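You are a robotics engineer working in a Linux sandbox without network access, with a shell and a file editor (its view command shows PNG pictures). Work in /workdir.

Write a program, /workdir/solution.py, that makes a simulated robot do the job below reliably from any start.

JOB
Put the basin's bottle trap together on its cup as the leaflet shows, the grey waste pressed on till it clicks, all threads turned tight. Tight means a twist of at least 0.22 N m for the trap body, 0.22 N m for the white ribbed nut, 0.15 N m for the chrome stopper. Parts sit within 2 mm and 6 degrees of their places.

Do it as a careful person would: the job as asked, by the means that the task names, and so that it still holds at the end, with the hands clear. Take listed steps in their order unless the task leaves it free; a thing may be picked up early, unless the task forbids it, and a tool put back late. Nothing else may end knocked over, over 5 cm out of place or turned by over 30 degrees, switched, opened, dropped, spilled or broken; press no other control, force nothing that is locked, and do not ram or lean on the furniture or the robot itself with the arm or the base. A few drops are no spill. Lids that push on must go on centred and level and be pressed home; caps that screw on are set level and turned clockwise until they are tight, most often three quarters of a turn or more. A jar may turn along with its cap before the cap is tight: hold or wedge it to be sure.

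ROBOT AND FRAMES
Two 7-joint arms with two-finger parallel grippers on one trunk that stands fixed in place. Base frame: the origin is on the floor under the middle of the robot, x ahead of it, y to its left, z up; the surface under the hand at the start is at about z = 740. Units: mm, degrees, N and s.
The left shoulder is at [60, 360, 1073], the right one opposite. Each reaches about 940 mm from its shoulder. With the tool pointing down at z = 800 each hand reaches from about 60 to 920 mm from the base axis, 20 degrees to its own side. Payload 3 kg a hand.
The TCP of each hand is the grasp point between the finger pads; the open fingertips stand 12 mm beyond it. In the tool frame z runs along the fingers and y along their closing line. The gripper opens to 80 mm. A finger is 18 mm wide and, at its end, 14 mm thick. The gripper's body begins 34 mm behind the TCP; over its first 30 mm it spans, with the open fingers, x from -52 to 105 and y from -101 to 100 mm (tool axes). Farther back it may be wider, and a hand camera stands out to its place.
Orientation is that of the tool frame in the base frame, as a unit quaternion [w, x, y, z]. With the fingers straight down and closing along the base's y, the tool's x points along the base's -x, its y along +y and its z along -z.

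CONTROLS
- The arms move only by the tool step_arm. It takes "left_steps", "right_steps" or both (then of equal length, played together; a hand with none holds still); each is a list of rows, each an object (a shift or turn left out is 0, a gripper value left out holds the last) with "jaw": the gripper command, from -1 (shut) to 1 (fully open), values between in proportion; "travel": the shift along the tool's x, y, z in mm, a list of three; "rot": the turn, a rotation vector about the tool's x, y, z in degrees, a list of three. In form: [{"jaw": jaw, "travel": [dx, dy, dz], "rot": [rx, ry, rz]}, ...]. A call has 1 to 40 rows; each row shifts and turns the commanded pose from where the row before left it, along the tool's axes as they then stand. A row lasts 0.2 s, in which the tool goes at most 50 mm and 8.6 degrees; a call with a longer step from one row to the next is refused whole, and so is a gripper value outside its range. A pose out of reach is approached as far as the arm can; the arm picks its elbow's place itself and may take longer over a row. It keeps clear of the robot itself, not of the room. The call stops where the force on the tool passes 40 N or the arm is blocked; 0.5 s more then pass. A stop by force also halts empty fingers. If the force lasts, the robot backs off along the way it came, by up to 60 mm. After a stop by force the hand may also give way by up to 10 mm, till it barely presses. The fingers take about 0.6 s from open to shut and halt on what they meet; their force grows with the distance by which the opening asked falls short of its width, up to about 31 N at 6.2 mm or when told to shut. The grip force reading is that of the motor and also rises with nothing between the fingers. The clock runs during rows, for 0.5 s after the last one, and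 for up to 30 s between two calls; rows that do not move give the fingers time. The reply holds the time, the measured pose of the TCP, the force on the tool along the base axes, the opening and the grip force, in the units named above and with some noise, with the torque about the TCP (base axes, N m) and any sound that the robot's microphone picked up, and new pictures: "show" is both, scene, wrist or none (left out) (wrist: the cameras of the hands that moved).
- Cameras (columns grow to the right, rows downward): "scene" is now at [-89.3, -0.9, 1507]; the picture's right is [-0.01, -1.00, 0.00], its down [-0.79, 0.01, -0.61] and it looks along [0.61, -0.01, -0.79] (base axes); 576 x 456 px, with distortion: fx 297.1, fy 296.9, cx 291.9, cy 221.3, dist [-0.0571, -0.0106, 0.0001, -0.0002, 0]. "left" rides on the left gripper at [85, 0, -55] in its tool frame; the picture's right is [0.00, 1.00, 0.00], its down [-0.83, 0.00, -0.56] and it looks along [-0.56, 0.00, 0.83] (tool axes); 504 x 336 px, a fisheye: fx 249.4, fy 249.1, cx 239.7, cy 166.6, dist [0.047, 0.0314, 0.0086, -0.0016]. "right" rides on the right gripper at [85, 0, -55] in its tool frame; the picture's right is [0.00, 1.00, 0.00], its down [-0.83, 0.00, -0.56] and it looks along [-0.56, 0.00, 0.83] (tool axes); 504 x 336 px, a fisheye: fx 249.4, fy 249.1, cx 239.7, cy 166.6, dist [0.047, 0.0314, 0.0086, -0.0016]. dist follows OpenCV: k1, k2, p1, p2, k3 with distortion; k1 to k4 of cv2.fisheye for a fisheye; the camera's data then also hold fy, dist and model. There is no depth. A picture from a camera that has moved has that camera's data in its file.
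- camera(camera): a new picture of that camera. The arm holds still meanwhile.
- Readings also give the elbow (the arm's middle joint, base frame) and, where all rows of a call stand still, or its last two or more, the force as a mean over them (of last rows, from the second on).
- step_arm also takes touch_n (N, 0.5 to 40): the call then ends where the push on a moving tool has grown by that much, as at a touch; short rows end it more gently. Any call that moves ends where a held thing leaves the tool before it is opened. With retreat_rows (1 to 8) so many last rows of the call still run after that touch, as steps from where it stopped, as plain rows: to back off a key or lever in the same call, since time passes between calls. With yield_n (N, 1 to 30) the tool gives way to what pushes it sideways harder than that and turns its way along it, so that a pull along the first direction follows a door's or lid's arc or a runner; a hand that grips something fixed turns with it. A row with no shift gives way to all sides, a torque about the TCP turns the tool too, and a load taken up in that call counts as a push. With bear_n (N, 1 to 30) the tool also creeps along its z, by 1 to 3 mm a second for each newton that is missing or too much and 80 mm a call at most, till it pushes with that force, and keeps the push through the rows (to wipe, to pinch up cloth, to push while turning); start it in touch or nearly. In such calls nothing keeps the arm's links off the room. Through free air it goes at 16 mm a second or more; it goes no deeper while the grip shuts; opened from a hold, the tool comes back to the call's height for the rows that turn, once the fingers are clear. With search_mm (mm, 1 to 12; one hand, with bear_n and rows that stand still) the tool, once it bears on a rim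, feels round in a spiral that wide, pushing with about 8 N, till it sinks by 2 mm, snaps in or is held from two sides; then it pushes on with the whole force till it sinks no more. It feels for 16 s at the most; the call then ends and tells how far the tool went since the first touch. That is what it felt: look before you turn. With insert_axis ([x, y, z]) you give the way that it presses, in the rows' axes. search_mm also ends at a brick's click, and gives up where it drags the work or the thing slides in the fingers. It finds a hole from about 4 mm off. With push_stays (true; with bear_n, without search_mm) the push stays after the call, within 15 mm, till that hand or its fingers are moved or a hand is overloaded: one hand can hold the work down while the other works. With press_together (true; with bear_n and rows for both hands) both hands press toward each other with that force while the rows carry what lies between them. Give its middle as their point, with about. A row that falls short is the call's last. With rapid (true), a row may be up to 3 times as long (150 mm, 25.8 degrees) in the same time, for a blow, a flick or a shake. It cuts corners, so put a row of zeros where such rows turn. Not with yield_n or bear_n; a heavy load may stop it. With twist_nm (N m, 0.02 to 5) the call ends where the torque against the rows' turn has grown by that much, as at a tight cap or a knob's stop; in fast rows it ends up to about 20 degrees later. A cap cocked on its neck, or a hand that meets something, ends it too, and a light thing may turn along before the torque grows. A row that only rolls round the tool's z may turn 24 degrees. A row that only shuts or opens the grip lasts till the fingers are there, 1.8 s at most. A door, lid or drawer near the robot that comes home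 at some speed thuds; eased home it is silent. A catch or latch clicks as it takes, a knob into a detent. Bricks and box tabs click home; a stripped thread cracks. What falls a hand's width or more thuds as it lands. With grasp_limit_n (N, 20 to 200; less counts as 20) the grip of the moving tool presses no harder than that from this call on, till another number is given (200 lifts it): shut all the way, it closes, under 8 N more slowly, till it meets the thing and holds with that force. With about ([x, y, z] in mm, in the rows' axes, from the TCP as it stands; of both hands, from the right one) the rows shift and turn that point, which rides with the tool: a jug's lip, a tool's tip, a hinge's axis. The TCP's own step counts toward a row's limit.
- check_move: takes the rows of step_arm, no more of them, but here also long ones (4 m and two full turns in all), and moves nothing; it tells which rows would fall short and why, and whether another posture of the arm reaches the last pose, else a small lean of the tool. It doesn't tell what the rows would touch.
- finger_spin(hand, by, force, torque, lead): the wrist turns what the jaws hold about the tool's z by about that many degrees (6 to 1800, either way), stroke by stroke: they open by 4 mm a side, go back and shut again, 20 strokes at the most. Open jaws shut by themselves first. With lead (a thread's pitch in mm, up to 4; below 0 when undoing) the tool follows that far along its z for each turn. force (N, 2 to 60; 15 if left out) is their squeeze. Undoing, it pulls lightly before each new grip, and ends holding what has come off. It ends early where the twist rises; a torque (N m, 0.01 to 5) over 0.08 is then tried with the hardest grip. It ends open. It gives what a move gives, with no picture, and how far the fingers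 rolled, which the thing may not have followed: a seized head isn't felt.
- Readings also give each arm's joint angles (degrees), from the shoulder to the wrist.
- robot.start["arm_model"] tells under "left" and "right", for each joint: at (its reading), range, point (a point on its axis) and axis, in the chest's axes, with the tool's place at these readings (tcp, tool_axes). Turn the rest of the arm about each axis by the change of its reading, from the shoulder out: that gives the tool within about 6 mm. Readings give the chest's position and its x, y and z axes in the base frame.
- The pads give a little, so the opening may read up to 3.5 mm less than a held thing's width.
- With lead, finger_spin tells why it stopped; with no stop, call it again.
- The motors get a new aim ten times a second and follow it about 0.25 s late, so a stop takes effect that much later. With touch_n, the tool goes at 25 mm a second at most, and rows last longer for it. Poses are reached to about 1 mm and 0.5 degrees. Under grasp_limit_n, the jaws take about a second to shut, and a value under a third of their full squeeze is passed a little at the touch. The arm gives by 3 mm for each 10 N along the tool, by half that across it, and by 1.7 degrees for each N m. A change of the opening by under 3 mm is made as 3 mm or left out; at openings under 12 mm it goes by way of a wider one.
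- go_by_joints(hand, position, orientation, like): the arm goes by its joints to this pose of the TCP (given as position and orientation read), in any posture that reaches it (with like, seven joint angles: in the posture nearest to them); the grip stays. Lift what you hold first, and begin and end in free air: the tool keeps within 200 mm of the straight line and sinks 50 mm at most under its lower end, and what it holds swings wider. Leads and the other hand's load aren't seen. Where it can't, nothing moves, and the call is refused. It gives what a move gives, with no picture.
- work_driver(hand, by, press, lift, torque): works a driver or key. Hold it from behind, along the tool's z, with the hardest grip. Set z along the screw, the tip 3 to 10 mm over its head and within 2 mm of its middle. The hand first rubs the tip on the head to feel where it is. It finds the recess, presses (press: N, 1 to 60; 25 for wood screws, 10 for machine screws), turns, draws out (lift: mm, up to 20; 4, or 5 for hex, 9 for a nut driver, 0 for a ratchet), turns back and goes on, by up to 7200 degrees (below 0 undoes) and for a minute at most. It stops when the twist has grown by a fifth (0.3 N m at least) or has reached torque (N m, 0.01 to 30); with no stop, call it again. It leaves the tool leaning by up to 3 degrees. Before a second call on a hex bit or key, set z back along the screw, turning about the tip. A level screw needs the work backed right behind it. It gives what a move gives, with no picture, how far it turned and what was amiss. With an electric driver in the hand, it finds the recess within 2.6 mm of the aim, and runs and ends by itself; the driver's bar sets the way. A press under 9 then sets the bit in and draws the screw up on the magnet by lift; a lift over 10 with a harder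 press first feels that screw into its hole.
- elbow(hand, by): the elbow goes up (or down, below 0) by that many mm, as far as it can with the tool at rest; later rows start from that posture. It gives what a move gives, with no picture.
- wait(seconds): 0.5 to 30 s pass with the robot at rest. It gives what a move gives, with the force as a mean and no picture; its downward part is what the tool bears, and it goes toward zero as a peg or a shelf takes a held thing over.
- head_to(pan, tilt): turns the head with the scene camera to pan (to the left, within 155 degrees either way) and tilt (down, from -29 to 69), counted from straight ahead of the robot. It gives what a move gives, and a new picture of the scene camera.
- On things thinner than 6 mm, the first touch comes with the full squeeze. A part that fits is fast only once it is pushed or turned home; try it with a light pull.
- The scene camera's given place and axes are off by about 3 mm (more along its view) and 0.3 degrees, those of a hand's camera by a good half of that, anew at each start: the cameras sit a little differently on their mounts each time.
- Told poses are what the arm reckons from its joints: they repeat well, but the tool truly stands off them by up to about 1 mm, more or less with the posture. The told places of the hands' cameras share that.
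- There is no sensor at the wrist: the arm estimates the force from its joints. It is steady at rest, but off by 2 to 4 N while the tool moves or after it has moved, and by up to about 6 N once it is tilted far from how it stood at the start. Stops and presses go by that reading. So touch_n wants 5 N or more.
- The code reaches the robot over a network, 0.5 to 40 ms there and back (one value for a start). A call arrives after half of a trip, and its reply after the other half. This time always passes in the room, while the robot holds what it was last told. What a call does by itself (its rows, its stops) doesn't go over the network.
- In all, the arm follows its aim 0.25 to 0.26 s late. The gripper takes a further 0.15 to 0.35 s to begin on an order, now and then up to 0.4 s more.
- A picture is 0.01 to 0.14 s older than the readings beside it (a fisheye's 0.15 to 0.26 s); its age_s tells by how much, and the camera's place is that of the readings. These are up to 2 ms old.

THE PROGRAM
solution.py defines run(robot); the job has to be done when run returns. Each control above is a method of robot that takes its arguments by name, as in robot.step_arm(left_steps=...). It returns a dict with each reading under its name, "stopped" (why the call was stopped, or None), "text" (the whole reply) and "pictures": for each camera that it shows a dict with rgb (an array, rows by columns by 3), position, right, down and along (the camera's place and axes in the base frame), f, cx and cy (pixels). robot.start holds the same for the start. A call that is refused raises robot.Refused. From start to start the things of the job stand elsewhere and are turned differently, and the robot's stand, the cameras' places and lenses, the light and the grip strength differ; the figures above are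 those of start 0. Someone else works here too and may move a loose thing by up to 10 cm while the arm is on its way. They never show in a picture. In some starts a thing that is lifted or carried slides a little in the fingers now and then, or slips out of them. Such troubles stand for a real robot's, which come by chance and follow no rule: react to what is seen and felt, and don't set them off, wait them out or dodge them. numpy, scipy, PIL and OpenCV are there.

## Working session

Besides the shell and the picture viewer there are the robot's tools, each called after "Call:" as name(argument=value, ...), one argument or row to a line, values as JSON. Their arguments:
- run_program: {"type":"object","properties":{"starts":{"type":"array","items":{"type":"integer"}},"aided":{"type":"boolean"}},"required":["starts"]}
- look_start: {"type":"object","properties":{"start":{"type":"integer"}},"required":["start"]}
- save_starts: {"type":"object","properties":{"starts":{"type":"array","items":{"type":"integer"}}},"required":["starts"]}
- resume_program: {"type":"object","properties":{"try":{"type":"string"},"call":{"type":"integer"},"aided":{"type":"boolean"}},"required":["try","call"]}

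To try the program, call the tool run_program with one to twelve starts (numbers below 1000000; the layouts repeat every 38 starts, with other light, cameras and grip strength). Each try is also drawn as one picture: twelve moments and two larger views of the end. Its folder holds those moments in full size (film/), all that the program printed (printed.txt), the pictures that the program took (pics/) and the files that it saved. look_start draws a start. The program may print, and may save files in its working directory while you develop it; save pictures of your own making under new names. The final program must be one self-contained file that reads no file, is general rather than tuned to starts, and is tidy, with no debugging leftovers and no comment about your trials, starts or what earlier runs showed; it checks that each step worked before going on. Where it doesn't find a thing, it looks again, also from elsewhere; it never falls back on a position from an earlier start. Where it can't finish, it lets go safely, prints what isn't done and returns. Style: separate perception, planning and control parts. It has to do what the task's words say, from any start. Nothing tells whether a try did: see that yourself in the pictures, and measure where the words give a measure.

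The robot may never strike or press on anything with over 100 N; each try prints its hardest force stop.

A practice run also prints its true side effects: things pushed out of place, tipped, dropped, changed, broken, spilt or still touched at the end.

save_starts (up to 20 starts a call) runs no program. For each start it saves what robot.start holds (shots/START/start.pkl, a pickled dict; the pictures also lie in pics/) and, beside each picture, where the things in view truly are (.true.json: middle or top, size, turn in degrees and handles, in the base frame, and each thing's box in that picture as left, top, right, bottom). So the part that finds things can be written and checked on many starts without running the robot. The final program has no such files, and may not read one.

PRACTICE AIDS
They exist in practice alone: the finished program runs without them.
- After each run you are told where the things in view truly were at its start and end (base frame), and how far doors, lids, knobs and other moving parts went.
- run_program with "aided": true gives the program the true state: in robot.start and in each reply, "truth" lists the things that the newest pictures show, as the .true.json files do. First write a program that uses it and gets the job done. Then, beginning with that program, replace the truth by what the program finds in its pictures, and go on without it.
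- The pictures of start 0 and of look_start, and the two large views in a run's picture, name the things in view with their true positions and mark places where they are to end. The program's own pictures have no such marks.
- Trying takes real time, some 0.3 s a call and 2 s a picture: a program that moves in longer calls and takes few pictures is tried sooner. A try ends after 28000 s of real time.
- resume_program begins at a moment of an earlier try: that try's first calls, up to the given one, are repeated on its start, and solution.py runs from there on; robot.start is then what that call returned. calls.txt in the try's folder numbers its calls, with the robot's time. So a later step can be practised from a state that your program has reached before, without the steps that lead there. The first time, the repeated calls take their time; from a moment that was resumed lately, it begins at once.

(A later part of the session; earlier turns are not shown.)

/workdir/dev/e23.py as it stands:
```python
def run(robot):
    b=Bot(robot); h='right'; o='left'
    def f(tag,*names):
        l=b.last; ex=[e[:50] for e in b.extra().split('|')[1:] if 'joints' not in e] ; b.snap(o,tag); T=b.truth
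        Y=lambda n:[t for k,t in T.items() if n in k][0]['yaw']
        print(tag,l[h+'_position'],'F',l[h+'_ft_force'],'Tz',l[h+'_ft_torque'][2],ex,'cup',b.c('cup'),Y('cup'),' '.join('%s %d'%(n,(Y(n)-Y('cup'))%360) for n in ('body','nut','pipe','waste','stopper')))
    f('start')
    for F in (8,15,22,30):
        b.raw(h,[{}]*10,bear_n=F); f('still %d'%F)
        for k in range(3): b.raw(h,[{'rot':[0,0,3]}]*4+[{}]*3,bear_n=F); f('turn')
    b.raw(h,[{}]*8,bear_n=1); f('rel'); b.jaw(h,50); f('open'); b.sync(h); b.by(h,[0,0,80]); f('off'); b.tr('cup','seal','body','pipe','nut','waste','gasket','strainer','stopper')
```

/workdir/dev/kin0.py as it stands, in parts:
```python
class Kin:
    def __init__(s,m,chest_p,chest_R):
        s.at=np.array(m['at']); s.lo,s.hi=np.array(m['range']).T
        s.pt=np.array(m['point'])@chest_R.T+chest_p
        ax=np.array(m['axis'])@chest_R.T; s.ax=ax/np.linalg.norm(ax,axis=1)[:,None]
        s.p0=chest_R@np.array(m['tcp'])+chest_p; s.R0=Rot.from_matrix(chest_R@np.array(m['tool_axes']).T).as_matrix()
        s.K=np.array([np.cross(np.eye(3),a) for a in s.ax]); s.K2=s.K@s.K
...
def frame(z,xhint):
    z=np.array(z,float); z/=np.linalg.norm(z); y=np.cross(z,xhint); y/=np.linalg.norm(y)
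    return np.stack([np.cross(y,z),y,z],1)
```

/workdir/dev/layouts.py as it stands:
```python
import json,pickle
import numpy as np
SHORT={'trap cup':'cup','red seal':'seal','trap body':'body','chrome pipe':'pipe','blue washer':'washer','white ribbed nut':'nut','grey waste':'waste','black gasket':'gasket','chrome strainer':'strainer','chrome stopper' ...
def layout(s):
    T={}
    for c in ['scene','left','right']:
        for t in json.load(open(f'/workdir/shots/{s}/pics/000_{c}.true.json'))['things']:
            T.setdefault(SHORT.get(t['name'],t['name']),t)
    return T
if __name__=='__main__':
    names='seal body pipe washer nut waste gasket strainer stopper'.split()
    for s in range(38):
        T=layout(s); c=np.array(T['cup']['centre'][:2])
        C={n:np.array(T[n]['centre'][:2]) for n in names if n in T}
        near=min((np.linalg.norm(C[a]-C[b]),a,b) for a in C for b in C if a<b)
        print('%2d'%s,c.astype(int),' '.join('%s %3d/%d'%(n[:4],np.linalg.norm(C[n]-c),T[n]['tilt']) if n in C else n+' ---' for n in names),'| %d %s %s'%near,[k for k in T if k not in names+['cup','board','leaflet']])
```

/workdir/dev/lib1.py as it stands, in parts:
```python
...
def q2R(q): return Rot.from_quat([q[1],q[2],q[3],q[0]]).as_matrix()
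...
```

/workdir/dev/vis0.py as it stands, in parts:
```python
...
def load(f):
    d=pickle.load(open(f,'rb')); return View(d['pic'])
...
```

View /workdir/v.png

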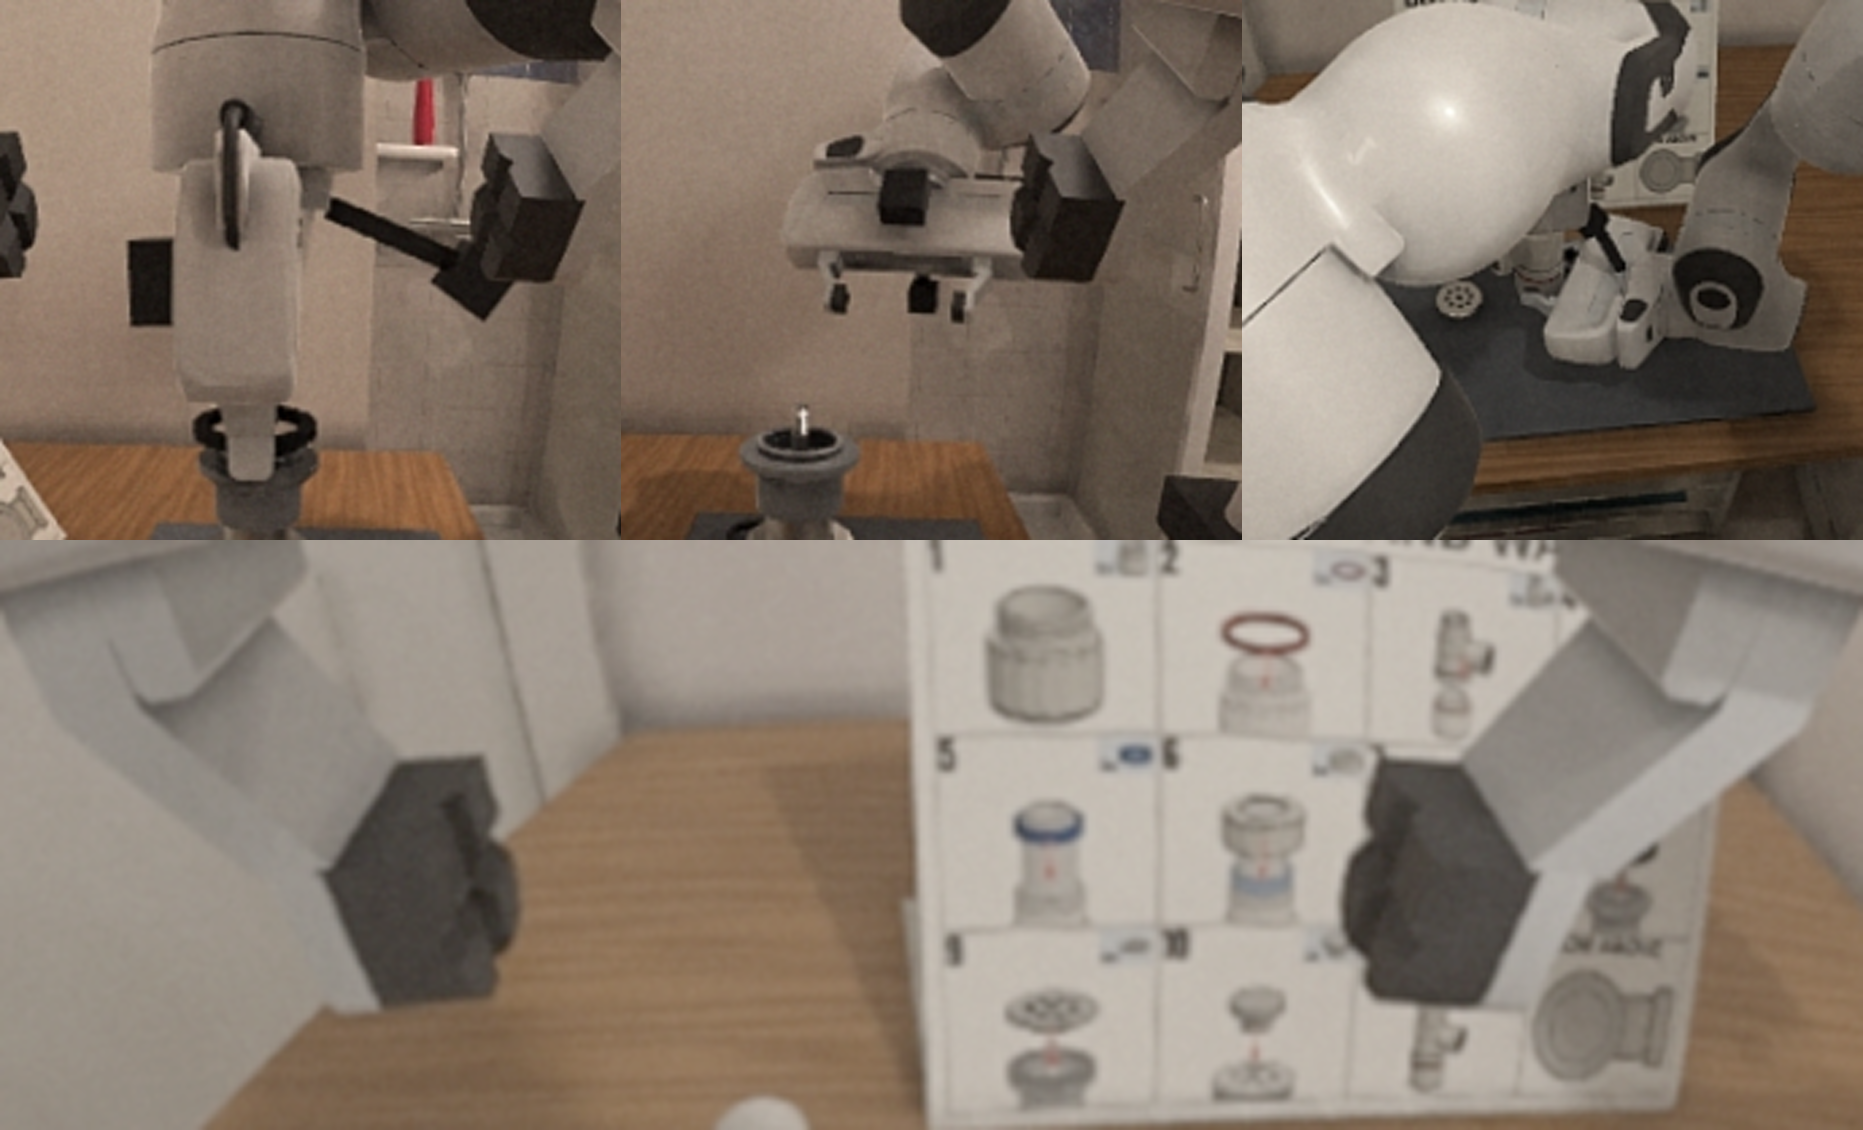

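```bash
cd /workdir && python - <<'E'
import sys; sys.path.insert(0,'dev')
from lib1 import *
rows=[]
for s in range(10):
    d=pickle.load(open(f'shots/{s}/start.pkl','rb'))
    out=[]
    for h in('left','right'):
        p=d['pictures'][h]; R=q2R(d[h+'_orientation'])
        out.append('%s al %s ri %s f %.1f %.1f %.1f'%((R.T@(p['position']-d[h+'_position'])).round(1),(R.T@p['along']).round(3),(R.T@p['right']).round(3),p['f'],p['cx'],p['cy']))
    print(s,*out)
    im=d['pictures']['left']['rgb'][::-1,::-1,::-1]
    c=np.hstack([im[35:115,120:190],im[35:115,345:415]]); c=(255*(c/c.max())**0.6).astype(np.uint8)
    c=cv2.resize(c,None,fx=2.7,fy=2.7,interpolation=cv2.INTER_CUBIC); c[::54]=(0,255,0); c[:,::54]=(0,255,0); rows.append(c)
cv2.imwrite('v.png',np.vstack([np.hstack(rows[:5]),np.hstack(rows[5:])]))
E
```

```text
0 [ 85.   -1.6 -54.6] al [-0.564 -0.001  0.826] ri [0.    1.    0.002] f 249.4 239.7 166.6 [ 84.6   0.5 -54.7] al [-0.564 -0.001  0.826] ri [-0.     1.     0.002] f 249.4 239.7 166.6
1 [ 84.8  -1.5 -54.3] al [-0.562 -0.     0.827] ri [-0.001  1.     0.   ] f 249.4 239.7 166.6 [ 84.6   0.5 -54.6] al [-0.562 -0.     0.827] ri [-0.001  1.    -0.   ] f 249.4 239.7 166.6
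2 [ 84.7  -1.6 -54.5] al [-0.562 -0.     0.827] ri [0.002 1.    0.001] f 249.4 239.7 166.6 [ 84.9   0.2 -54.6] al [-0.562  0.     0.827] ri [0.001 1.    0.001] f 249.4 239.7 166.6
3 [ 84.9  -2.1 -54.6] al [-0.561 -0.001  0.828] ri [-0.     1.     0.001] f 249.4 239.7 166.6 [ 84.7   0.7 -54.8] al [-0.562 -0.002  0.827] ri [-0.001  1.     0.001] f 249.4 239.7 166.6
4 [ 84.6  -1.4 -54.7] al [-0.563 -0.     0.827] ri [0.002 1.    0.002] f 249.4 239.7 166.6 [ 84.5   0.6 -54.6] al [-0.562 -0.     0.827] ri [0.001 1.    0.001] f 249.4 239.7 166.6
5 [ 84.7  -1.7 -54.7] al [-0.562 -0.     0.827] ri [-0.  1.  0.] f 249.4 239.7 166.6 [ 84.5   0.3 -55.1] al [-0.562 -0.001  0.827] ri [-0.     1.     0.001] f 249.4 239.7 166.6
6 [ 84.8  -1.7 -54.8] al [-0.562  0.001  0.827] ri [ 0.     1.    -0.002] f 249.4 239.7 166.6 [ 84.6   0.4 -54.5] al [-0.562  0.002  0.827] ri [ 0.001  1.    -0.002] f 249.4 239.7 166.6
7 [ 85.   -1.8 -54.6] al [-0.563  0.     0.827] ri [ 0.001  1.    -0.   ] f 249.4 239.7 166.6 [ 85.4   0.5 -54.4] al [-0.563  0.001  0.826] ri [0.003 1.    0.   ] f 249.4 239.7 166.6
8 [ 84.8  -1.8 -54.5] al [-0.562  0.001  0.827] ri [ 0.002  1.    -0.   ] f 249.4 239.7 166.6 [ 84.6   0.3 -54.8] al [-0.563  0.001  0.826] ri [ 0.001  1.    -0.001] f 249.4 239.7 166.6
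9 [ 84.9  -1.4 -54.4] al [-0.562  0.     0.827] ri [-0.001  1.    -0.001] f 249.4 239.7 166.6 [ 84.8   0.7 -54.7] al [-0.563  0.     0.827] ri [-0.001  1.    -0.001] f 249.4 239.7 166.6
```

View /workdir/v.png

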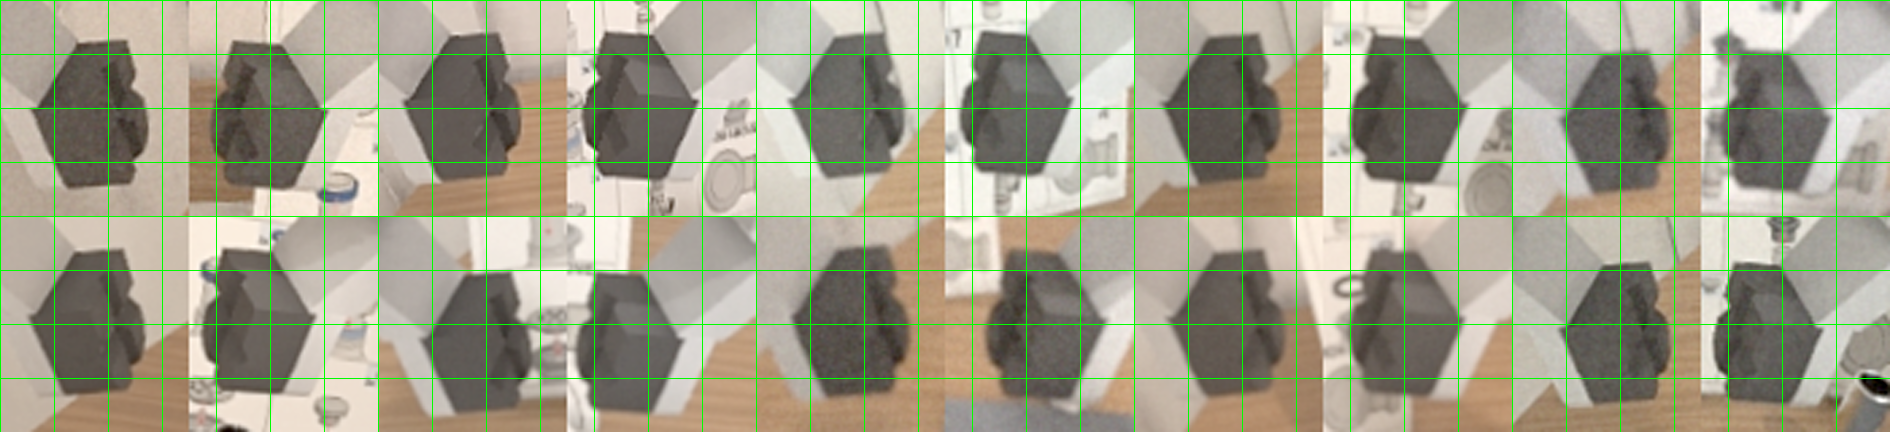

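```bash
cd /workdir && python - <<'E'
import sys,glob; sys.path.insert(0,'dev')
from lib1 import *
for f in sorted(glob.glob('runs/006_start0/my*.pkl'))[::3]+sorted(glob.glob('runs/028_start0/my*right*.pkl'))[:8]+sorted(glob.glob('runs/031_start0/my*right*.pkl'))[3:7]:
    d=pickle.load(open(f,'rb')); h='left' if 'left' in f else 'right'; p=d['pic']; r=d['rep']; R=q2R(r[h+'_orientation'])
    m=R.T@(p['position']-r[h+'_position'])-[85,0,-55]
    print(f[5:],m.round(1),'world',(R@m).round(1),(R.T@p['along']).round(3),(R.T@p['right']).round(3),r[h+'_finger_gap'])
E
cat runs/006_start0/my_01_left_body.json 2>/dev/null; ls runs/006_start0/pics | head -5; cat start0/pics/000_left.json
```

```text
000_left.json
000_left.png
000_right.json
000_right.png
000_scene.json
{"position": [510.5, 342.9, 1120.6], "right": [0.0019, 1.0, -0.0017], "down": [0.826, -0.0006, 0.5635], "along": [0.5635, -0.0025, -0.8261], "f": 249.4, "cx": 239.7, "cy": 166.6, "fy": 249.1, "dist": [0.047, 0.0314, 0.0086, -0.0016], "model": "fisheye", "age_s": 0.245}Traceback (most recent call last):
  File "<stdin>", line 4, in <module>
KeyError: 'left_orientation'
```

```bash
cd /workdir && python - <<'E'
import sys,glob; sys.path.insert(0,'dev')
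from lib1 import *
for f in sorted(glob.glob('runs/027_start0/my*left*.pkl'))[-4:]+sorted(glob.glob('runs/028_start0/my*right*.pkl'))[:8]+sorted(glob.glob('runs/031_start0/my*right*.pkl'))[3:7]+sorted(glob.glob('runs/020_start0/my*left*.pkl')):
    d=pickle.load(open(f,'rb')); h='left' if 'left' in f else 'right'; p=d['pic']; r=d['rep']; R=q2R(r[h+'_orientation'])
    m=R.T@(p['position']-r[h+'_position'])-[85,0,-55]
    print(f[5:],m.round(1),'world',(R@m).round(1),(R.T@p['along']).round(3),(R.T@p['right']).round(3),r[h+'_finger_gap'])
E
```

```text
027_start0/my_09_left_open.pkl [-0.1 -2.1  0.3] world [-2.  -0.6 -0.2] [-0.564  0.002  0.826] [ 0.     1.    -0.002] 71.5
027_start0/my_11_left_side.pkl [-0.2 -1.6  0.1] world [-1.6 -0.5  0. ] [-0.563  0.     0.827] [-0.     1.    -0.001] 71.5
027_start0/my_12_left_side.pkl [-0.1 -1.7  0.3] world [-1.6 -0.6 -0.1] [-0.564 -0.001  0.826] [-0.001  1.     0.   ] 71.5
027_start0/my_13_left_side.pkl [-0.1 -1.8  0.5] world [-1.7 -0.5 -0.5] [-0.563  0.001  0.827] [-0.001  1.    -0.001] 71.5
028_start0/my_02_right_at.pkl [-0.4  0.6  0.1] world [ 0.6 -0.4 -0. ] [-0.563  0.001  0.827] [-0.001  1.    -0.002] 55.0
028_start0/my_04_right_near.pkl [-0.6  0.5  0.5] world [ 0.8  0.1 -0.3] [-0.564  0.     0.826] [-0.001  1.    -0.001] 55.0
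028_start0/my_06_right_touch.pkl [-0.5  0.6  0.1] world [0.8 0.3 0.1] [-0.564 -0.001  0.825] [-0.001  1.     0.   ] 55.0
028_start0/my_08_right_off.pkl [-0.5  0.5  0.5] world [ 0.8  0.1 -0.3] [-0.564 -0.001  0.826] [-0.001  1.    -0.   ] 72.2
028_start0/my_09_right_at.pkl [-0.5  0.4  0.3] world [-0.2  0.6 -0.3] [-0.561 -0.004  0.828] [-0.003  1.     0.003] 35.2
028_start0/my_11_right_near.pkl [-0.2  0.3  0.6] world [-0.2  0.3 -0.6] [-0.562 -0.001  0.827] [-0.     1.     0.001] 35.2
028_start0/my_15_right_open.pkl [-0.3  0.6  0.3] world [-0.6 -0.2 -0.3] [-0.561  0.     0.828] [-0.003  1.    -0.002] 48.4
028_start0/my_18_right_open.pkl [-0.5  0.7  0.2] world [-0.9 -0.2 -0.2] [-0.559 -0.001  0.829] [-0.002  1.    -0.   ] 48.2
031_start0/my_08_right_pre.pkl [-0.3  0.4  0.1] world [ 0.4 -0.1 -0.3] [-0.563  0.002  0.826] [ 0.002  1.    -0.001] 79.6
031_start0/my_10_right_at.pkl [-0.4  0.4  0.3] world [ 0.5  0.1 -0.4] [-0.564  0.002  0.826] [ 0.001  1.    -0.002] 79.6
031_start0/my_12_right_held.pkl [-0.3  0.6  0.3] world [ 0.7  0.  -0.4] [-0.562  0.001  0.827] [0.001 1.    0.   ] 52.8
031_start0/my_14_right_turn.pkl [-0.4  0.2  0.2] world [ 0.3  0.1 -0.4] [-0.563  0.002  0.827] [ 0.001  1.    -0.002] 52.8
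020_start0/my_03_left_at.pkl [-0.1 -1.6  0.3] world [-1.4 -0.9 -0.3] [-0.564  0.     0.826] [-0.001  1.    -0.001] 54.6
020_start0/my_05_left_near.pkl [ 0.2 -1.6  0.5] world [-1.5 -0.6 -0.5] [-0.564  0.     0.826] [-0.001  1.    -0.001] 54.6
020_start0/my_11_left_off.pkl [-0.2 -1.9  1. ] world [-1.5 -1.1 -1. ] [-0.564  0.001  0.826] [-0.001  1.    -0.002] 71.5
```

```bash
cd /workdir && python - <<'E'
import sys; sys.path.insert(0,'dev')
from layouts import *
allp=[]
for s in range(38):
    T=layout(s); b=np.array(T['board']['centre'][:2]); a=np.radians(T['board']['yaw']+90); R=np.array([[np.cos(a),-np.sin(a)],[np.sin(a),np.cos(a)]])
    L=T['leaflet']; l=(np.array(L['centre'][:2])-b)@R
    al=np.radians(L['yaw']+90); Rl=np.array([[np.cos(al),-np.sin(al)],[np.sin(al),np.cos(al)]])
    P={n:(np.array(t['centre'][:2])-b)@R for n,t in T.items() if n not in('board','leaflet')}
    allp+=list(P.values())
    d=min((-((np.array(t['centre'][:2])-L['centre'][:2])@Rl)[0]-96,n) for n,t in T.items() if n not in('board','leaflet'))
    print(s,b.astype(int),int(T['board']['yaw']+90),'leaf',l.round(),int(L['yaw']-T['board']['yaw']),'nearest part to foot %d %s'%d,'body',P['body'].round(),T['body']['foot_top_z'],'seal',P['seal'].round(),'gask',P['gasket'].round())
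allp=np.array(allp); print(allp.min(0),allp.max(0))
E
```

```text
0 [524  21] 6 leaf [322. -89.] -1 nearest part to foot 120 waste body [-66. 355.] [732.0, 803.0] seal [-69. 150.] gask [  68. -261.]Traceback (most recent call last):
  File "<stdin>", line 6, in <module>
KeyError: 'leaflet'
```

```bash
cd /workdir && python - <<'E'
import sys; sys.path.insert(0,'dev')
from layouts import *
allp=[]
for s in range(38):
    T=layout(s); b=np.array(T['board']['centre'][:2]); a=np.radians(T['board']['yaw']+90); R=np.array([[np.cos(a),-np.sin(a)],[np.sin(a),np.cos(a)]])
    P={n:(np.array(t['centre'][:2])-b)@R for n,t in T.items() if n not in('board','leaflet')}
    allp+=list(P.values()); txt=''
    if 'leaflet' in T:
        L=T['leaflet']; l=(np.array(L['centre'][:2])-b)@R
        al=np.radians(L['yaw']+90); Rl=np.array([[np.cos(al),-np.sin(al)],[np.sin(al),np.cos(al)]])
        d=min((-((np.array(t['centre'][:2])-L['centre'][:2])@Rl)[0]-96,n) for n,t in T.items() if n not in('board','leaflet'))
        txt='leaf %s %d tilt %d'%(l.round(),L['yaw']-T['board']['yaw'],L['tilt'])+' near %d %s'%d
    print(s,b.astype(int),int(T['board']['yaw']+90),txt,'body',P['body'].round(),'seal',P['seal'].round(),'gask',P['gasket'].round())
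allp=np.array(allp); print(allp.min(0),allp.max(0))
E
```

```text
0 [524  21] 6 leaf [322. -89.] -1 tilt 0 near 120 waste body [-66. 355.] seal [-69. 150.] gask [  68. -261.]
1 [650 110] 11  body [103. 259.] seal [-68. 151.] gask [  68. -260.]
2 [664  99] 8  body [158. 192.] seal [-69. 150.] gask [  68. -261.]
3 [562 125] 3 leaf [294. -49.] 2 tilt 0 near 64 body body [123. 242.] seal [-71. 150.] gask [  70. -260.]
4 [606  79] 7  body [  5. 243.] seal [-71. 150.] gask [  71. -260.]
5 [ 630 -181] -8  body [-151.   37.] seal [-72. 150.] gask [  73. -259.]
6 [713  24] 1 leaf [325. 154.] 1 tilt 0 near 77 body body [154.  31.] seal [-70. 149.] gask [  72. -259.]Traceback (most recent call last):
  File "<stdin>", line 5, in <module>
KeyError: 'board'
```

```bash
mkdir -p /workdir/src && cd /workdir && cat > src/a_geometry.py <<'E'
"""Puts a basin's bottle trap together on its cup with a two-armed robot.

The file has five parts: geometry and shapes, perception, planning, control, and
the job itself. Units are mm, degrees, N and N m. A pose is a 4x4 matrix (or a
stack of them), in the base frame unless it says otherwise.
"""
import itertools
from dataclasses import dataclass

import cv2
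import numpy as np
from scipy.spatial.transform import Rotation

# ======================================================================
# Geometry and shapes
# ======================================================================

X, Y, Z = np.eye(3)


class Trouble(Exception):
    """A step did not go as it should."""


def shift(x=0.0, y=0.0, z=0.0):
    pose = np.eye(4)
    pose[:3, 3] = x, y, z
    return pose


def turn(axis, degrees):
    pose = np.eye(4)
    pose[:3, :3] = cv2.Rodrigues(np.radians(degrees) * np.asarray(axis, float))[0]
    return pose


def moved(pose, offset):
    """The pose shifted along the base axes."""
    pose = np.array(pose)
    pose[..., :3, 3] += offset
    return pose


def spun(pose, axis, degrees, about):
    """The pose turned about a line through the point `about`."""
    return moved(turn(axis, degrees) @ moved(pose, -about), about)


def carry(pose, points):
    """Points of a frame, in the frame that `pose` is given in."""
    return points @ np.swapaxes(pose[..., :3, :3], -1, -2) + pose[..., None, :3, 3]


def inverse(pose):
    return np.linalg.inv(pose)


def norm(vectors):
    return np.linalg.norm(vectors, axis=-1)


def tilt_of(pose):
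    """Angle between the pose's z and the vertical."""
    return np.degrees(np.arccos(np.clip(pose[..., 2, 2], -1, 1)))


def heading_of(vector):
    return np.degrees(np.arctan2(vector[1], vector[0]))


def axis_angle(first, second):
    """Angle between the z axes of two poses."""
    return tilt_of(inverse(first) @ second)


def levelled(pose):
    """The pose with its z turned upright by the shortest way."""
    side = np.cross(pose[:3, 2], Z)
    return spun(pose, side / (norm(side) + 1e-12), tilt_of(pose), pose[:3, 3])


def steps(count):
    """Evenly spread angles round a circle."""
    return np.arange(count) * 360.0 / count


TOOL_DOWN = turn(Y, 180)


@dataclass
class Piece:
    """A solid of revolution about the z of `frame`.

    tubes: (inner radius, outer radius, bottom, top) of the stuff it is made of.
    rims: (radius, height) of the circles that show as edges in a picture.
    """
    frame: np.ndarray
    tubes: list
    rims: list


class Shape:
    """A rigid thing made of pieces; its origin is the middle of its foot."""

    def __init__(self, *pieces):
        self.pieces = pieces
        circle = np.stack([np.cos(np.radians(steps(12))), np.sin(np.radians(steps(12)))], 1)
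        self.hull = np.vstack([
            carry(piece.frame, np.c_[outer * circle, np.full(12, z)])
            for piece in pieces for _, outer, bottom, top in piece.tubes
            for z in np.linspace(bottom, top, 2 + int((top - bottom) / 25))])
        self.height = self.hull[:, 2].max()
        self.middle = np.array([0, 0, self.height / 2])
        self.reach = norm(self.hull - self.middle).max()

    def topped(self, other, height):
        """This shape with another one sitting at that height."""
        return Shape(*self.pieces, *(Piece(shift(z=height) @ p.frame, p.tubes, p.rims)
                                     for p in other.pieces))

    def distance(self, points):
        """How far points (in the shape's frame) are from the stuff; 0 inside."""
        nearest = np.full(points.shape[:-1], np.inf)
        for piece in self.pieces:
            local = (points - piece.frame[:3, 3]) @ piece.frame[:3, :3]
            radius, z = np.hypot(local[..., 0], local[..., 1]), local[..., 2]
            for inner, outer, bottom, top in piece.tubes:
                across = np.maximum(np.maximum(inner - radius, radius - outer), 0)
                along = np.maximum(np.maximum(bottom - z, z - top), 0)
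                nearest = np.minimum(nearest, np.hypot(across, along))
        return nearest

    def hides(self, points, eye, skin=0.25):
        """Which of the points the shape hides from the eye (both in its frame)."""
        hidden = np.zeros(len(points), bool)
        for piece in self.pieces:
            start = (points - piece.frame[:3, 3]) @ piece.frame[:3, :3]
            way = (eye - points) @ piece.frame[:3, :3] + 1e-9
            inner, outer, bottom, top = np.array(piece.tubes, float).T[:, :, None]
            enter = (bottom + skin - start[:, 2]) / way[:, 2]
            leave = (top - skin - start[:, 2]) / way[:, 2]
            first = np.maximum(np.minimum(enter, leave), 0)
            last = np.minimum(np.maximum(enter, leave), 1)
            a = way[:, 0] ** 2 + way[:, 1] ** 2
            b = start[:, 0] * way[:, 0] + start[:, 1] * way[:, 1]
            c = start[:, 0] ** 2 + start[:, 1] ** 2
            closest = np.minimum(np.maximum(-b / a, first), last)
            near, at_first, at_last = ((a * t + 2 * b) * t + c for t in (closest, first, last))
            walled = (np.maximum(at_first, at_last) > (inner + skin) ** 2) | (inner == 0)
            hidden |= ((first < last) & (near < (outer - skin) ** 2) & walled).any(0)
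        return hidden


def round_shape(tubes, rims):
    return Shape(Piece(np.eye(4), tubes, rims))


def ring_shape(inner, outer, height):
    return round_shape([(inner, outer, 0, height)],
                       [(r, z) for r in (inner, outer) for z in (0, height)])


SHAPES = {
    'cup': round_shape([(0, 26.7, 0, 3), (19, 26.7, 3, 36), (19, 22, 36, 52)],
                       [(26.7, 0), (26.7, 36), (22, 52), (19, 52)]),
    'seal': ring_shape(22.6, 27, 5),
    'body': Shape(
        Piece(np.eye(4), [(22.5, 27.5, 0, 16), (0, 25, 16, 62), (16, 20.5, 62, 84)],
              [(27.5, 0), (22.5, 0), (27.5, 16), (25, 62), (20.5, 84), (16, 84)]),
        Piece(shift(z=36.5) @ turn(Y, 90), [(0, 17.5, 20, 43.5), (0, 21, 43.5, 57.5)],
              [(21, 43.5), (21, 57.5), (15, 57.5)])),
    'pipe': ring_shape(13, 15.5, 92),
    'washer': ring_shape(16, 20, 9),
    'nut': round_shape([(21, 24.7, 0, 19), (16, 24.7, 19, 22)],
                       [(24.7, 0), (21, 0), (24.7, 22), (16, 22)]),
    'waste': round_shape([(16, 20, 0, 24), (16, 27.5, 24, 29), (16, 19.5, 29, 33), (0, 16, 18, 22),
                          (0, 4, 22, 50)],
                         [(20, 0), (16, 0), (27.5, 24), (27.5, 29), (19.5, 33), (16, 33), (4, 50)]),
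    'gasket': ring_shape(20, 27.5, 6),
    'strainer': round_shape([(4.5, 14, 0, 8), (4.5, 27.5, 8, 12)],
                            [(14, 0), (27.5, 8), (26.5, 12), (4.5, 12)]),
    'stopper': round_shape([(0, 10, 0, 14), (0, 18.5, 14, 24)], [(10, 0), (18.5, 14), (18.5, 24)]),
}

TABLE_Z = 740.0
BOARD_Z = 750.0
BOARD_HALF = np.array([140.0, 330.0])
RAIL_Z = 758.0
RAILS = round_shape([(0, 33, 0, RAIL_Z - BOARD_Z)], [])
LEAFLET_HALF = 210.0          # half its width; its origin is the middle of its front edge
LEAFLET_TOP = np.array([135.0, 265.0])   # how far back and how high its upper edge is
LEAFLET_DEPTH = 193.0
E
cat > src/c_planning.py <<'E'


# ======================================================================
# Planning
# ======================================================================

class Kinematics:
    """Forward and inverse kinematics of one arm, for many postures at once."""

    def __init__(self, model, chest):
        self.zero = np.array(model['at'])
        self.low, self.high = np.array(model['range']).T
        self.points = carry(chest, np.array(model['point']))
        axes = np.array(model['axis']) @ chest[:3, :3].T
        self.axes = axes / norm(axes)[:, None]
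        self.cross = np.array([np.cross(np.eye(3), axis) for axis in self.axes])
        tool = shift(*model['tcp'])
        tool[:3, :3] = Rotation.from_matrix(np.array(model['tool_axes']).T).as_matrix()
        self.tool = chest @ tool

    def forward(self, joints):
        """Tool poses, and a point on and the direction of each joint's axis."""
        angles = np.radians(joints - self.zero)[:, :, None, None]
        turns = np.eye(3) + np.sin(angles) * self.cross + (1 - np.cos(angles)) * (self.cross @ self.cross)
        link = np.tile(np.eye(4), (len(joints), 1, 1))
        points, axes = np.empty((2, len(joints), 7, 3))
        for j in range(7):
            points[:, j] = link[:, :3, :3] @ self.points[j] + link[:, :3, 3]
            axes[:, j] = link[:, :3, :3] @ self.axes[j]
            link[:, :3, :3] = link[:, :3, :3] @ turns[:, j]
            link[:, :3, 3] = points[:, j] - link[:, :3, :3] @ self.points[j]
        return link @ self.tool, points, axes

    def solve(self, targets, joints, rounds=40):
        """Postures near `joints` for the target poses, and which of them get there."""
        joints = np.array(np.broadcast_to(joints, (len(targets), 7)), float)
        middle, half = (self.low + self.high) / 2, (self.high - self.low) / 2
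        for left in range(rounds, -1, -1):
            tools, points, axes = self.forward(joints)
            twist = Rotation.from_matrix(targets[:, :3, :3] @ tools[:, :3, :3].transpose(0, 2, 1))
            error = np.c_[(targets[:, :3, 3] - tools[:, :3, 3]) / 300, twist.as_rotvec()][..., None]
            if not left:
                break
            columns = np.concatenate([np.cross(axes, tools[:, None, :3, 3] - points) / 300, axes], 2)
            jacobian = columns.transpose(0, 2, 1)
            ease = -np.radians(joints) * [0, 0, 0.25, 0, 0.05, 0, 0] - 0.5 * ((joints - middle) / half) ** 7
            ease = ease[..., None] * (left > 8)
            step = (ease + columns @ np.linalg.solve(jacobian @ columns + 2e-3 * np.eye(6),
                                                     error - jacobian @ ease))[..., 0]
            step *= np.minimum(1, 0.4 / (abs(step).max(1, keepdims=True) + 1e-9))
            joints = np.clip(joints + np.degrees(step), self.low + 5, self.high - 5)
        return joints, norm(error[..., 0]) < 2e-3

    def strain(self, joints):
        """How awkward postures are: near limits, stretched out or with the elbow swung aside."""
        room = np.minimum(joints - self.low, self.high - joints)
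        return ((np.maximum(25 - room, 0) ** 2).sum(-1) / 200 + (joints[..., 2] / 60) ** 2
                + (np.maximum(45 - joints[..., 3], 0) / 15) ** 2
                + (np.maximum(20 - joints[..., 5], 0) / 10) ** 2)

    def postures(self, targets):
        """The easiest posture for each target pose and its strain (infinite out of reach)."""
        seeds = np.array([[0, 15, 0, 110, 0, 55, roll] for roll in (-160, -45, 70)], float)
        joints, reached = self.solve(np.repeat(targets, len(seeds), 0), np.tile(seeds, (len(targets), 1)))
        strain = np.where(reached, self.strain(joints), np.inf).reshape(len(targets), -1)
        best = np.arange(len(targets)) * len(seeds) + strain.argmin(1)
        return joints[best], strain.min(1)

    def arm_balls(self, joints):
        """Middles and radii of balls that cover the forearm and the wrist."""
        _, points, axes = self.forward(joints)
        elbow, wrist = points[:, 3], points[:, 5]
        middles = [wrist + share * (elbow - wrist) for share in (0, 0.25, 0.5, 0.75, 1)]
        middles += [wrist + 65 * side * axes[:, 5] for side in (-1, 1)]
        return np.stack(middles, 1), np.array([65, 70, 70, 70, 75, 55, 55], float)


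def finger_balls(gap):
    """Balls (x, y, z, radius) in the tool frame that cover the fingers."""
    tips = [(x, out, z, 2) for x in (-7, 0, 7) for out in (2, 7.5, 13) for z in (10, 3, -4)]
    shanks = [(x, out, z, 6) for x in (-4.5, 4.5) for out, z in ((14, -10), (19, -18), (20, -28), (8, -30))]
    finger = np.array(tips + shanks, float) + [0, gap / 2, 0, 0]
    return np.vstack([finger, finger * [1, -1, 1, 1]])


HAND_BALLS = np.array(
    [(x, y, -48, 14) for x in (-13, 0, 13) for y in np.linspace(-87, 87, 13)]      # front of the palm
    + [(0, y, -75, 31) for y in np.linspace(-72, 72, 7)]                           # back of the palm
    + [(-38, 0, -66, 18), (-38, 0, -84, 18)]                                       # cable box
    + [(88, 0, -60, 23), (55, 0, -80, 15)]                                         # camera and its stay
    + [(0, y, -122, 28) for y in (-60, 60)] + [(0, 0, -135, 50), (0, 0, -205, 60)],  # last two links
    float)


def hand_balls(gap):
    return np.vstack([finger_balls(gap), HAND_BALLS])


def room_of(distance, poses, balls):
    """The least free space round the balls at each pose, by a distance function."""
    return (distance(carry(poses, balls[:, :3])) - balls[:, 3]).min(-1)


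@dataclass
class Thing:
    shape: Shape
    pose: np.ndarray

    @property
    def middle(self):
        return carry(self.pose, self.shape.middle[None])[0]

    def distance(self, points):
        local = (points - self.pose[:3, 3]) @ self.pose[:3, :3]
        rough = norm(local - self.shape.middle) - self.shape.reach
        near = rough < 110
        rough[near] = self.shape.distance(local[near])
        return rough


class World:
    """Where everything is known to be."""

    def __init__(self):
        self.board = None
        self.leaflet = None
        self.rails = []
        self.things = {}

    def past_board(self, points):
        """How far points lie outside the board's outline, seen from above; below 0 inside."""
        local = (points - self.board[:3, 3]) @ self.board[:3, :2]
        return (abs(local) - BOARD_HALF).max(-1)

    def floor_at(self, points):
        return np.where(self.past_board(points) < 0, BOARD_Z, TABLE_Z)

    def floor_distance(self, points):
        distance = points[..., 2] - TABLE_Z
        if self.board is not None:
            distance = np.minimum(distance, np.maximum(self.past_board(points), points[..., 2] - BOARD_Z))
        for rails in self.rails:
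            distance = np.minimum(distance, rails.distance(points))
        return distance

    def leaflet_distance(self, points):
        if self.leaflet is None:
            return np.full(points.shape[:-1], np.inf)
        back, side, up = np.moveaxis((points - self.leaflet[:3, 3]) @ self.leaflet[:3, :3], -1, 0)
        face = (up * LEAFLET_TOP[0] - back * LEAFLET_TOP[1]) / norm(LEAFLET_TOP)
        return np.max([face, abs(side) - LEAFLET_HALF, up - LEAFLET_TOP[1], back - LEAFLET_DEPTH], 0) - 10

    def things_distance(self, points, but=()):
        distance = self.leaflet_distance(points)
        for name, thing in self.things.items():
            if name not in but:
                distance = np.minimum(distance, thing.distance(points))
        return distance

    def distance(self, points, but=()):
        return np.minimum(self.floor_distance(points), self.things_distance(points, but))


def arm_room(world, kinematics, joints):
    middles, radii = kinematics.arm_balls(joints)
    return (world.distance(middles) - radii).min(-1)


def plan_look(world, hand, target, distance, elevations=(75, 60), headings=steps(12), unlike=None):
    """Tool pose, posture and cost for a free view of the target, or None.

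    `unlike` is a camera position that the new one should lie well to the side of.
    """
    cameras = np.array([shift(*target) @ turn(Z, heading) @ turn(Y, 90 + elevation) @ turn(Z, -90)
                        @ shift(z=-distance) for elevation in elevations for heading in headings])
    tools = cameras @ turn(X, 6) @ inverse(hand.mount)
    sight = target + (cameras[:, None, :3, 3] - target) * np.linspace(75 / distance, 1, 8)[:, None]
    cost = np.maximum(35 - world.things_distance(sight).min(1), 0) / 5
    if unlike is not None:
        cost += np.maximum(0.75 - norm(cameras[:, :3, 3] - unlike) / distance, 0) * 12
    cost[room_of(world.distance, tools, hand.balls()) < 25] = np.inf
    joints, strain = hand.kinematics.postures(tools)
    cost += strain + norm(joints - hand.joints) / 150
    cost[arm_room(world, hand.kinematics, joints) < 25] = np.inf
    best = cost.argmin()
    return (tools[best], joints[best], cost[best]) if np.isfinite(cost[best]) else None


def plan_route(world, hand, goal, goal_joints):
    """How to get to a pose: (where to rise to, pose and posture to swing to), or None.

    The last bit, from the end of the swing to the goal, is a straight line.
    """
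    kinematics, balls = hand.kinematics, hand.balls()
    ends = np.array([hand.pose, goal])
    wanted = min(25.0, room_of(world.distance, ends, balls).min() - 2)
    heights = np.array([0, 50, 110, 180, 260])
    raised = [kinematics.solve(moved(np.tile(end, (len(heights), 1, 1)), heights[:, None] * Z), joints)[0]
              for end, joints in zip(ends, (hand.joints, goal_joints))]
    raised[0][0], raised[1][0] = hand.joints, goal_joints
    tools = [kinematics.forward(joints)[0] for joints in raised]
    tools[0][0], tools[1][0] = ends
    for up, down in sorted(itertools.product(range(len(heights)), repeat=2), key=sum):
        swing = np.linspace(raised[0][up], raised[1][down], 40)
        legs = np.vstack([np.linspace(hand.joints, raised[0][up], 8), np.linspace(raised[1][down], goal_joints, 8)])
        if (room_of(world.distance, kinematics.forward(swing)[0], balls).min() > 25
                and arm_room(world, kinematics, swing).min() > 15
                and room_of(world.distance, kinematics.forward(legs)[0], balls).min() > min(wanted, 6)):
            return tools[0][up] if up else None, tools[1][down], raised[1][down]
    return None
E
cat > src/d_control.py <<'E'


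# ======================================================================
# Control
# ======================================================================

class Rig:
    """The robot and its newest readings."""

    def __init__(self, robot):
        self.robot = robot
        self.readings = dict(robot.start)
        self.world = World()
        chest = shift(*robot.start['chest position'])
        chest[:3, :3] = np.array(robot.start['chest axes']).T
        self.hands = [Hand(self, side, Kinematics(robot.start['arm_model'][side], chest))
                      for side in ('left', 'right')]

    def call(self, control, **arguments):
        try:
            reply = getattr(self.robot, control)(**arguments)
        except self.robot.Refused as refusal:
            raise Trouble(f'{control} was refused: {refusal}') from refusal
        self.readings.update(reply)
        return reply

    def other(self, hand):
        return self.hands[hand is self.hands[0]]

    def look_ahead(self):
        """A picture of the table from the head."""
        return View(self.call('head_to', pan=0, tilt=46)['pictures']['scene'])


class Hand:
    """One arm with its gripper and its camera."""

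    def __init__(self, rig, side, kinematics):
        self.rig, self.side, self.kinematics = rig, side, kinematics
        self.mount = CAMERA_MOUNT.copy()
        self.load = None          # the held Thing, with its pose in the tool frame
        self.parked = False

    def reading(self, name):
        return np.array(self.rig.readings[f'{self.side}_{name}'], float)

    @property
    def pose(self):
        pose = shift(*self.reading('position'))
        pose[:3, :3] = Rotation.from_quat(np.roll(self.reading('orientation'), -1)).as_matrix()
        return pose

    @property
    def joints(self):
        return self.reading('joint angles')

    @property
    def gap(self):
        return float(self.reading('finger_gap'))

    def balls(self):
        """Balls in the tool frame that cover the hand and what it holds."""
        balls = hand_balls(self.gap)
        if self.load is None:
            return balls
        hull = carry(self.load.pose, self.load.shape.hull)
        return np.vstack([balls, np.c_[hull, np.ones(len(hull))]])

    def play(self, rows, **options):
        """Runs rows of step_arm, up to the first stop."""
        self.parked = False
        for first in range(0, len(rows), 40):
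            reply = self.rig.call('step_arm', **{f'{self.side}_steps': rows[first:first + 40]}, **options)
            if reply['stopped']:
                break
        return reply

    def rows_to(self, target, stride, swivel=7.0):
        """Rows that lead straight from the present pose to the target."""
        change = inverse(self.pose) @ target
        twist = Rotation.from_matrix(change[:3, :3]).as_rotvec()
        count = int(np.ceil(max(norm(change[:3, 3]) / stride, np.degrees(norm(twist)) / swivel, 1)))
        return [{'travel': (change[:3, 3] @ cv2.Rodrigues(twist * row / count)[0] / count).tolist(),
                 'rot': np.degrees(twist / count).tolist()} for row in range(count)]

    def move(self, target, stride=35.0, within=None):
        """Goes straight to a pose through free air; `within` (mm) asks for corrections at the end."""
        for _ in range(4):
            reply = self.play(self.rows_to(target, stride))
            if reply['stopped']:
                raise Trouble(f"the {self.side} hand was stopped: {reply['stopped']}")
            off = norm(self.pose[:3, 3] - target[:3, 3])
            if within is None or off < within:
                break
        if off > 6:
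            raise Trouble(f'the {self.side} hand fell {off:.0f} mm short')

    def travel(self, goal, joints):
        """Goes to a pose anywhere, round and over what is in the way."""
        route = plan_route(self.rig.world, self, goal, joints)
        if route is None:
            raise Trouble(f'no free way for the {self.side} hand')
        rise, end, end_joints = route
        if rise is not None:
            self.move(rise)
        self.parked = False
        reply = self.rig.call('go_by_joints', hand=self.side, position=end[:3, 3].tolist(),
                              orientation=np.roll(Rotation.from_matrix(end[:3, :3]).as_quat(), 1).tolist(),
                              like=end_joints.tolist())
        if reply['stopped']:
            raise Trouble(f"the {self.side} hand was stopped: {reply['stopped']}")
        if norm(self.pose[:3, 3] - goal[:3, 3]) > 3:
            self.move(goal)

    def park(self):
        """Goes up and to its own side, out of the other arm's way."""
        if not self.parked:
            goal = shift(400, 520 if self.side == 'left' else -520, 1130) @ TOOL_DOWN
            self.travel(goal, self.kinematics.postures(goal[None])[0][0])
            self.parked = True

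    def set_gap(self, gap, limit=200):
        return self.play([{'jaw': float(np.clip(gap / 40 - 1, -1, 1))}], grasp_limit_n=limit)

    def look(self):
        """A picture from this hand's camera, with the arm at rest."""
        picture = self.play([{}], show='wrist')['pictures'][self.side]
        return View(picture, self.mount, self.pose[:3, 3], self.gap)
E
cat > src/b_perception.py <<'E'


CAMERA_MOUNT = shift(85, 0, -55) @ turn(Y, -34.25) @ turn(Z, 90)


class View:
    def __init__(self, picture, mount=None, tcp=None, gap=None):
        self.picture, self.tcp, self.gap = picture, tcp, gap
E
python - <<'E'
src=''.join(open(f'/workdir/src/{n}.py').read() for n in ('a_geometry','b_perception','c_planning','d_control'))
exec(src)
print(CAMERA_MOUNT.round(3))
for h,e in ((0,90),(0,60),(90,60)):
    print((turn(Z,h)@turn(Y,90+e)@turn(Z,-90)@shift(z=-100)).round(2))
print((turn(Z,0)@turn(Y,90+56)@turn(Z,-90)@inverse(CAMERA_MOUNT)).round(2))
E
```

```text
[[  0.     -0.827  -0.563  85.   ]
 [  1.      0.      0.      0.   ]
 [  0.     -0.563   0.827 -55.   ]
 [  0.      0.      0.      1.   ]]
[[ -0.  -1.   0.  -0.]
 [ -1.   0.   0.   0.]
 [ -0.  -0.  -1. 100.]
 [  0.   0.   0.   1.]]
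[[ -0.    -0.87   0.5  -50.  ]
 [ -1.     0.     0.     0.  ]
 [ -0.    -0.5   -0.87  86.6 ]
 [  0.     0.     0.     1.  ]]
[[  1.    -0.     0.    -0.  ]
 [ -0.    -0.87   0.5  -50.  ]
 [ -0.    -0.5   -0.87  86.6 ]
 [  0.     0.     0.     1.  ]]
[[  0.37  -0.     0.93  19.59]
 [ -0.    -1.    -0.     0.  ]
 [  0.93  -0.    -0.37 -99.33]
 [  0.     0.     0.     1.  ]]
```

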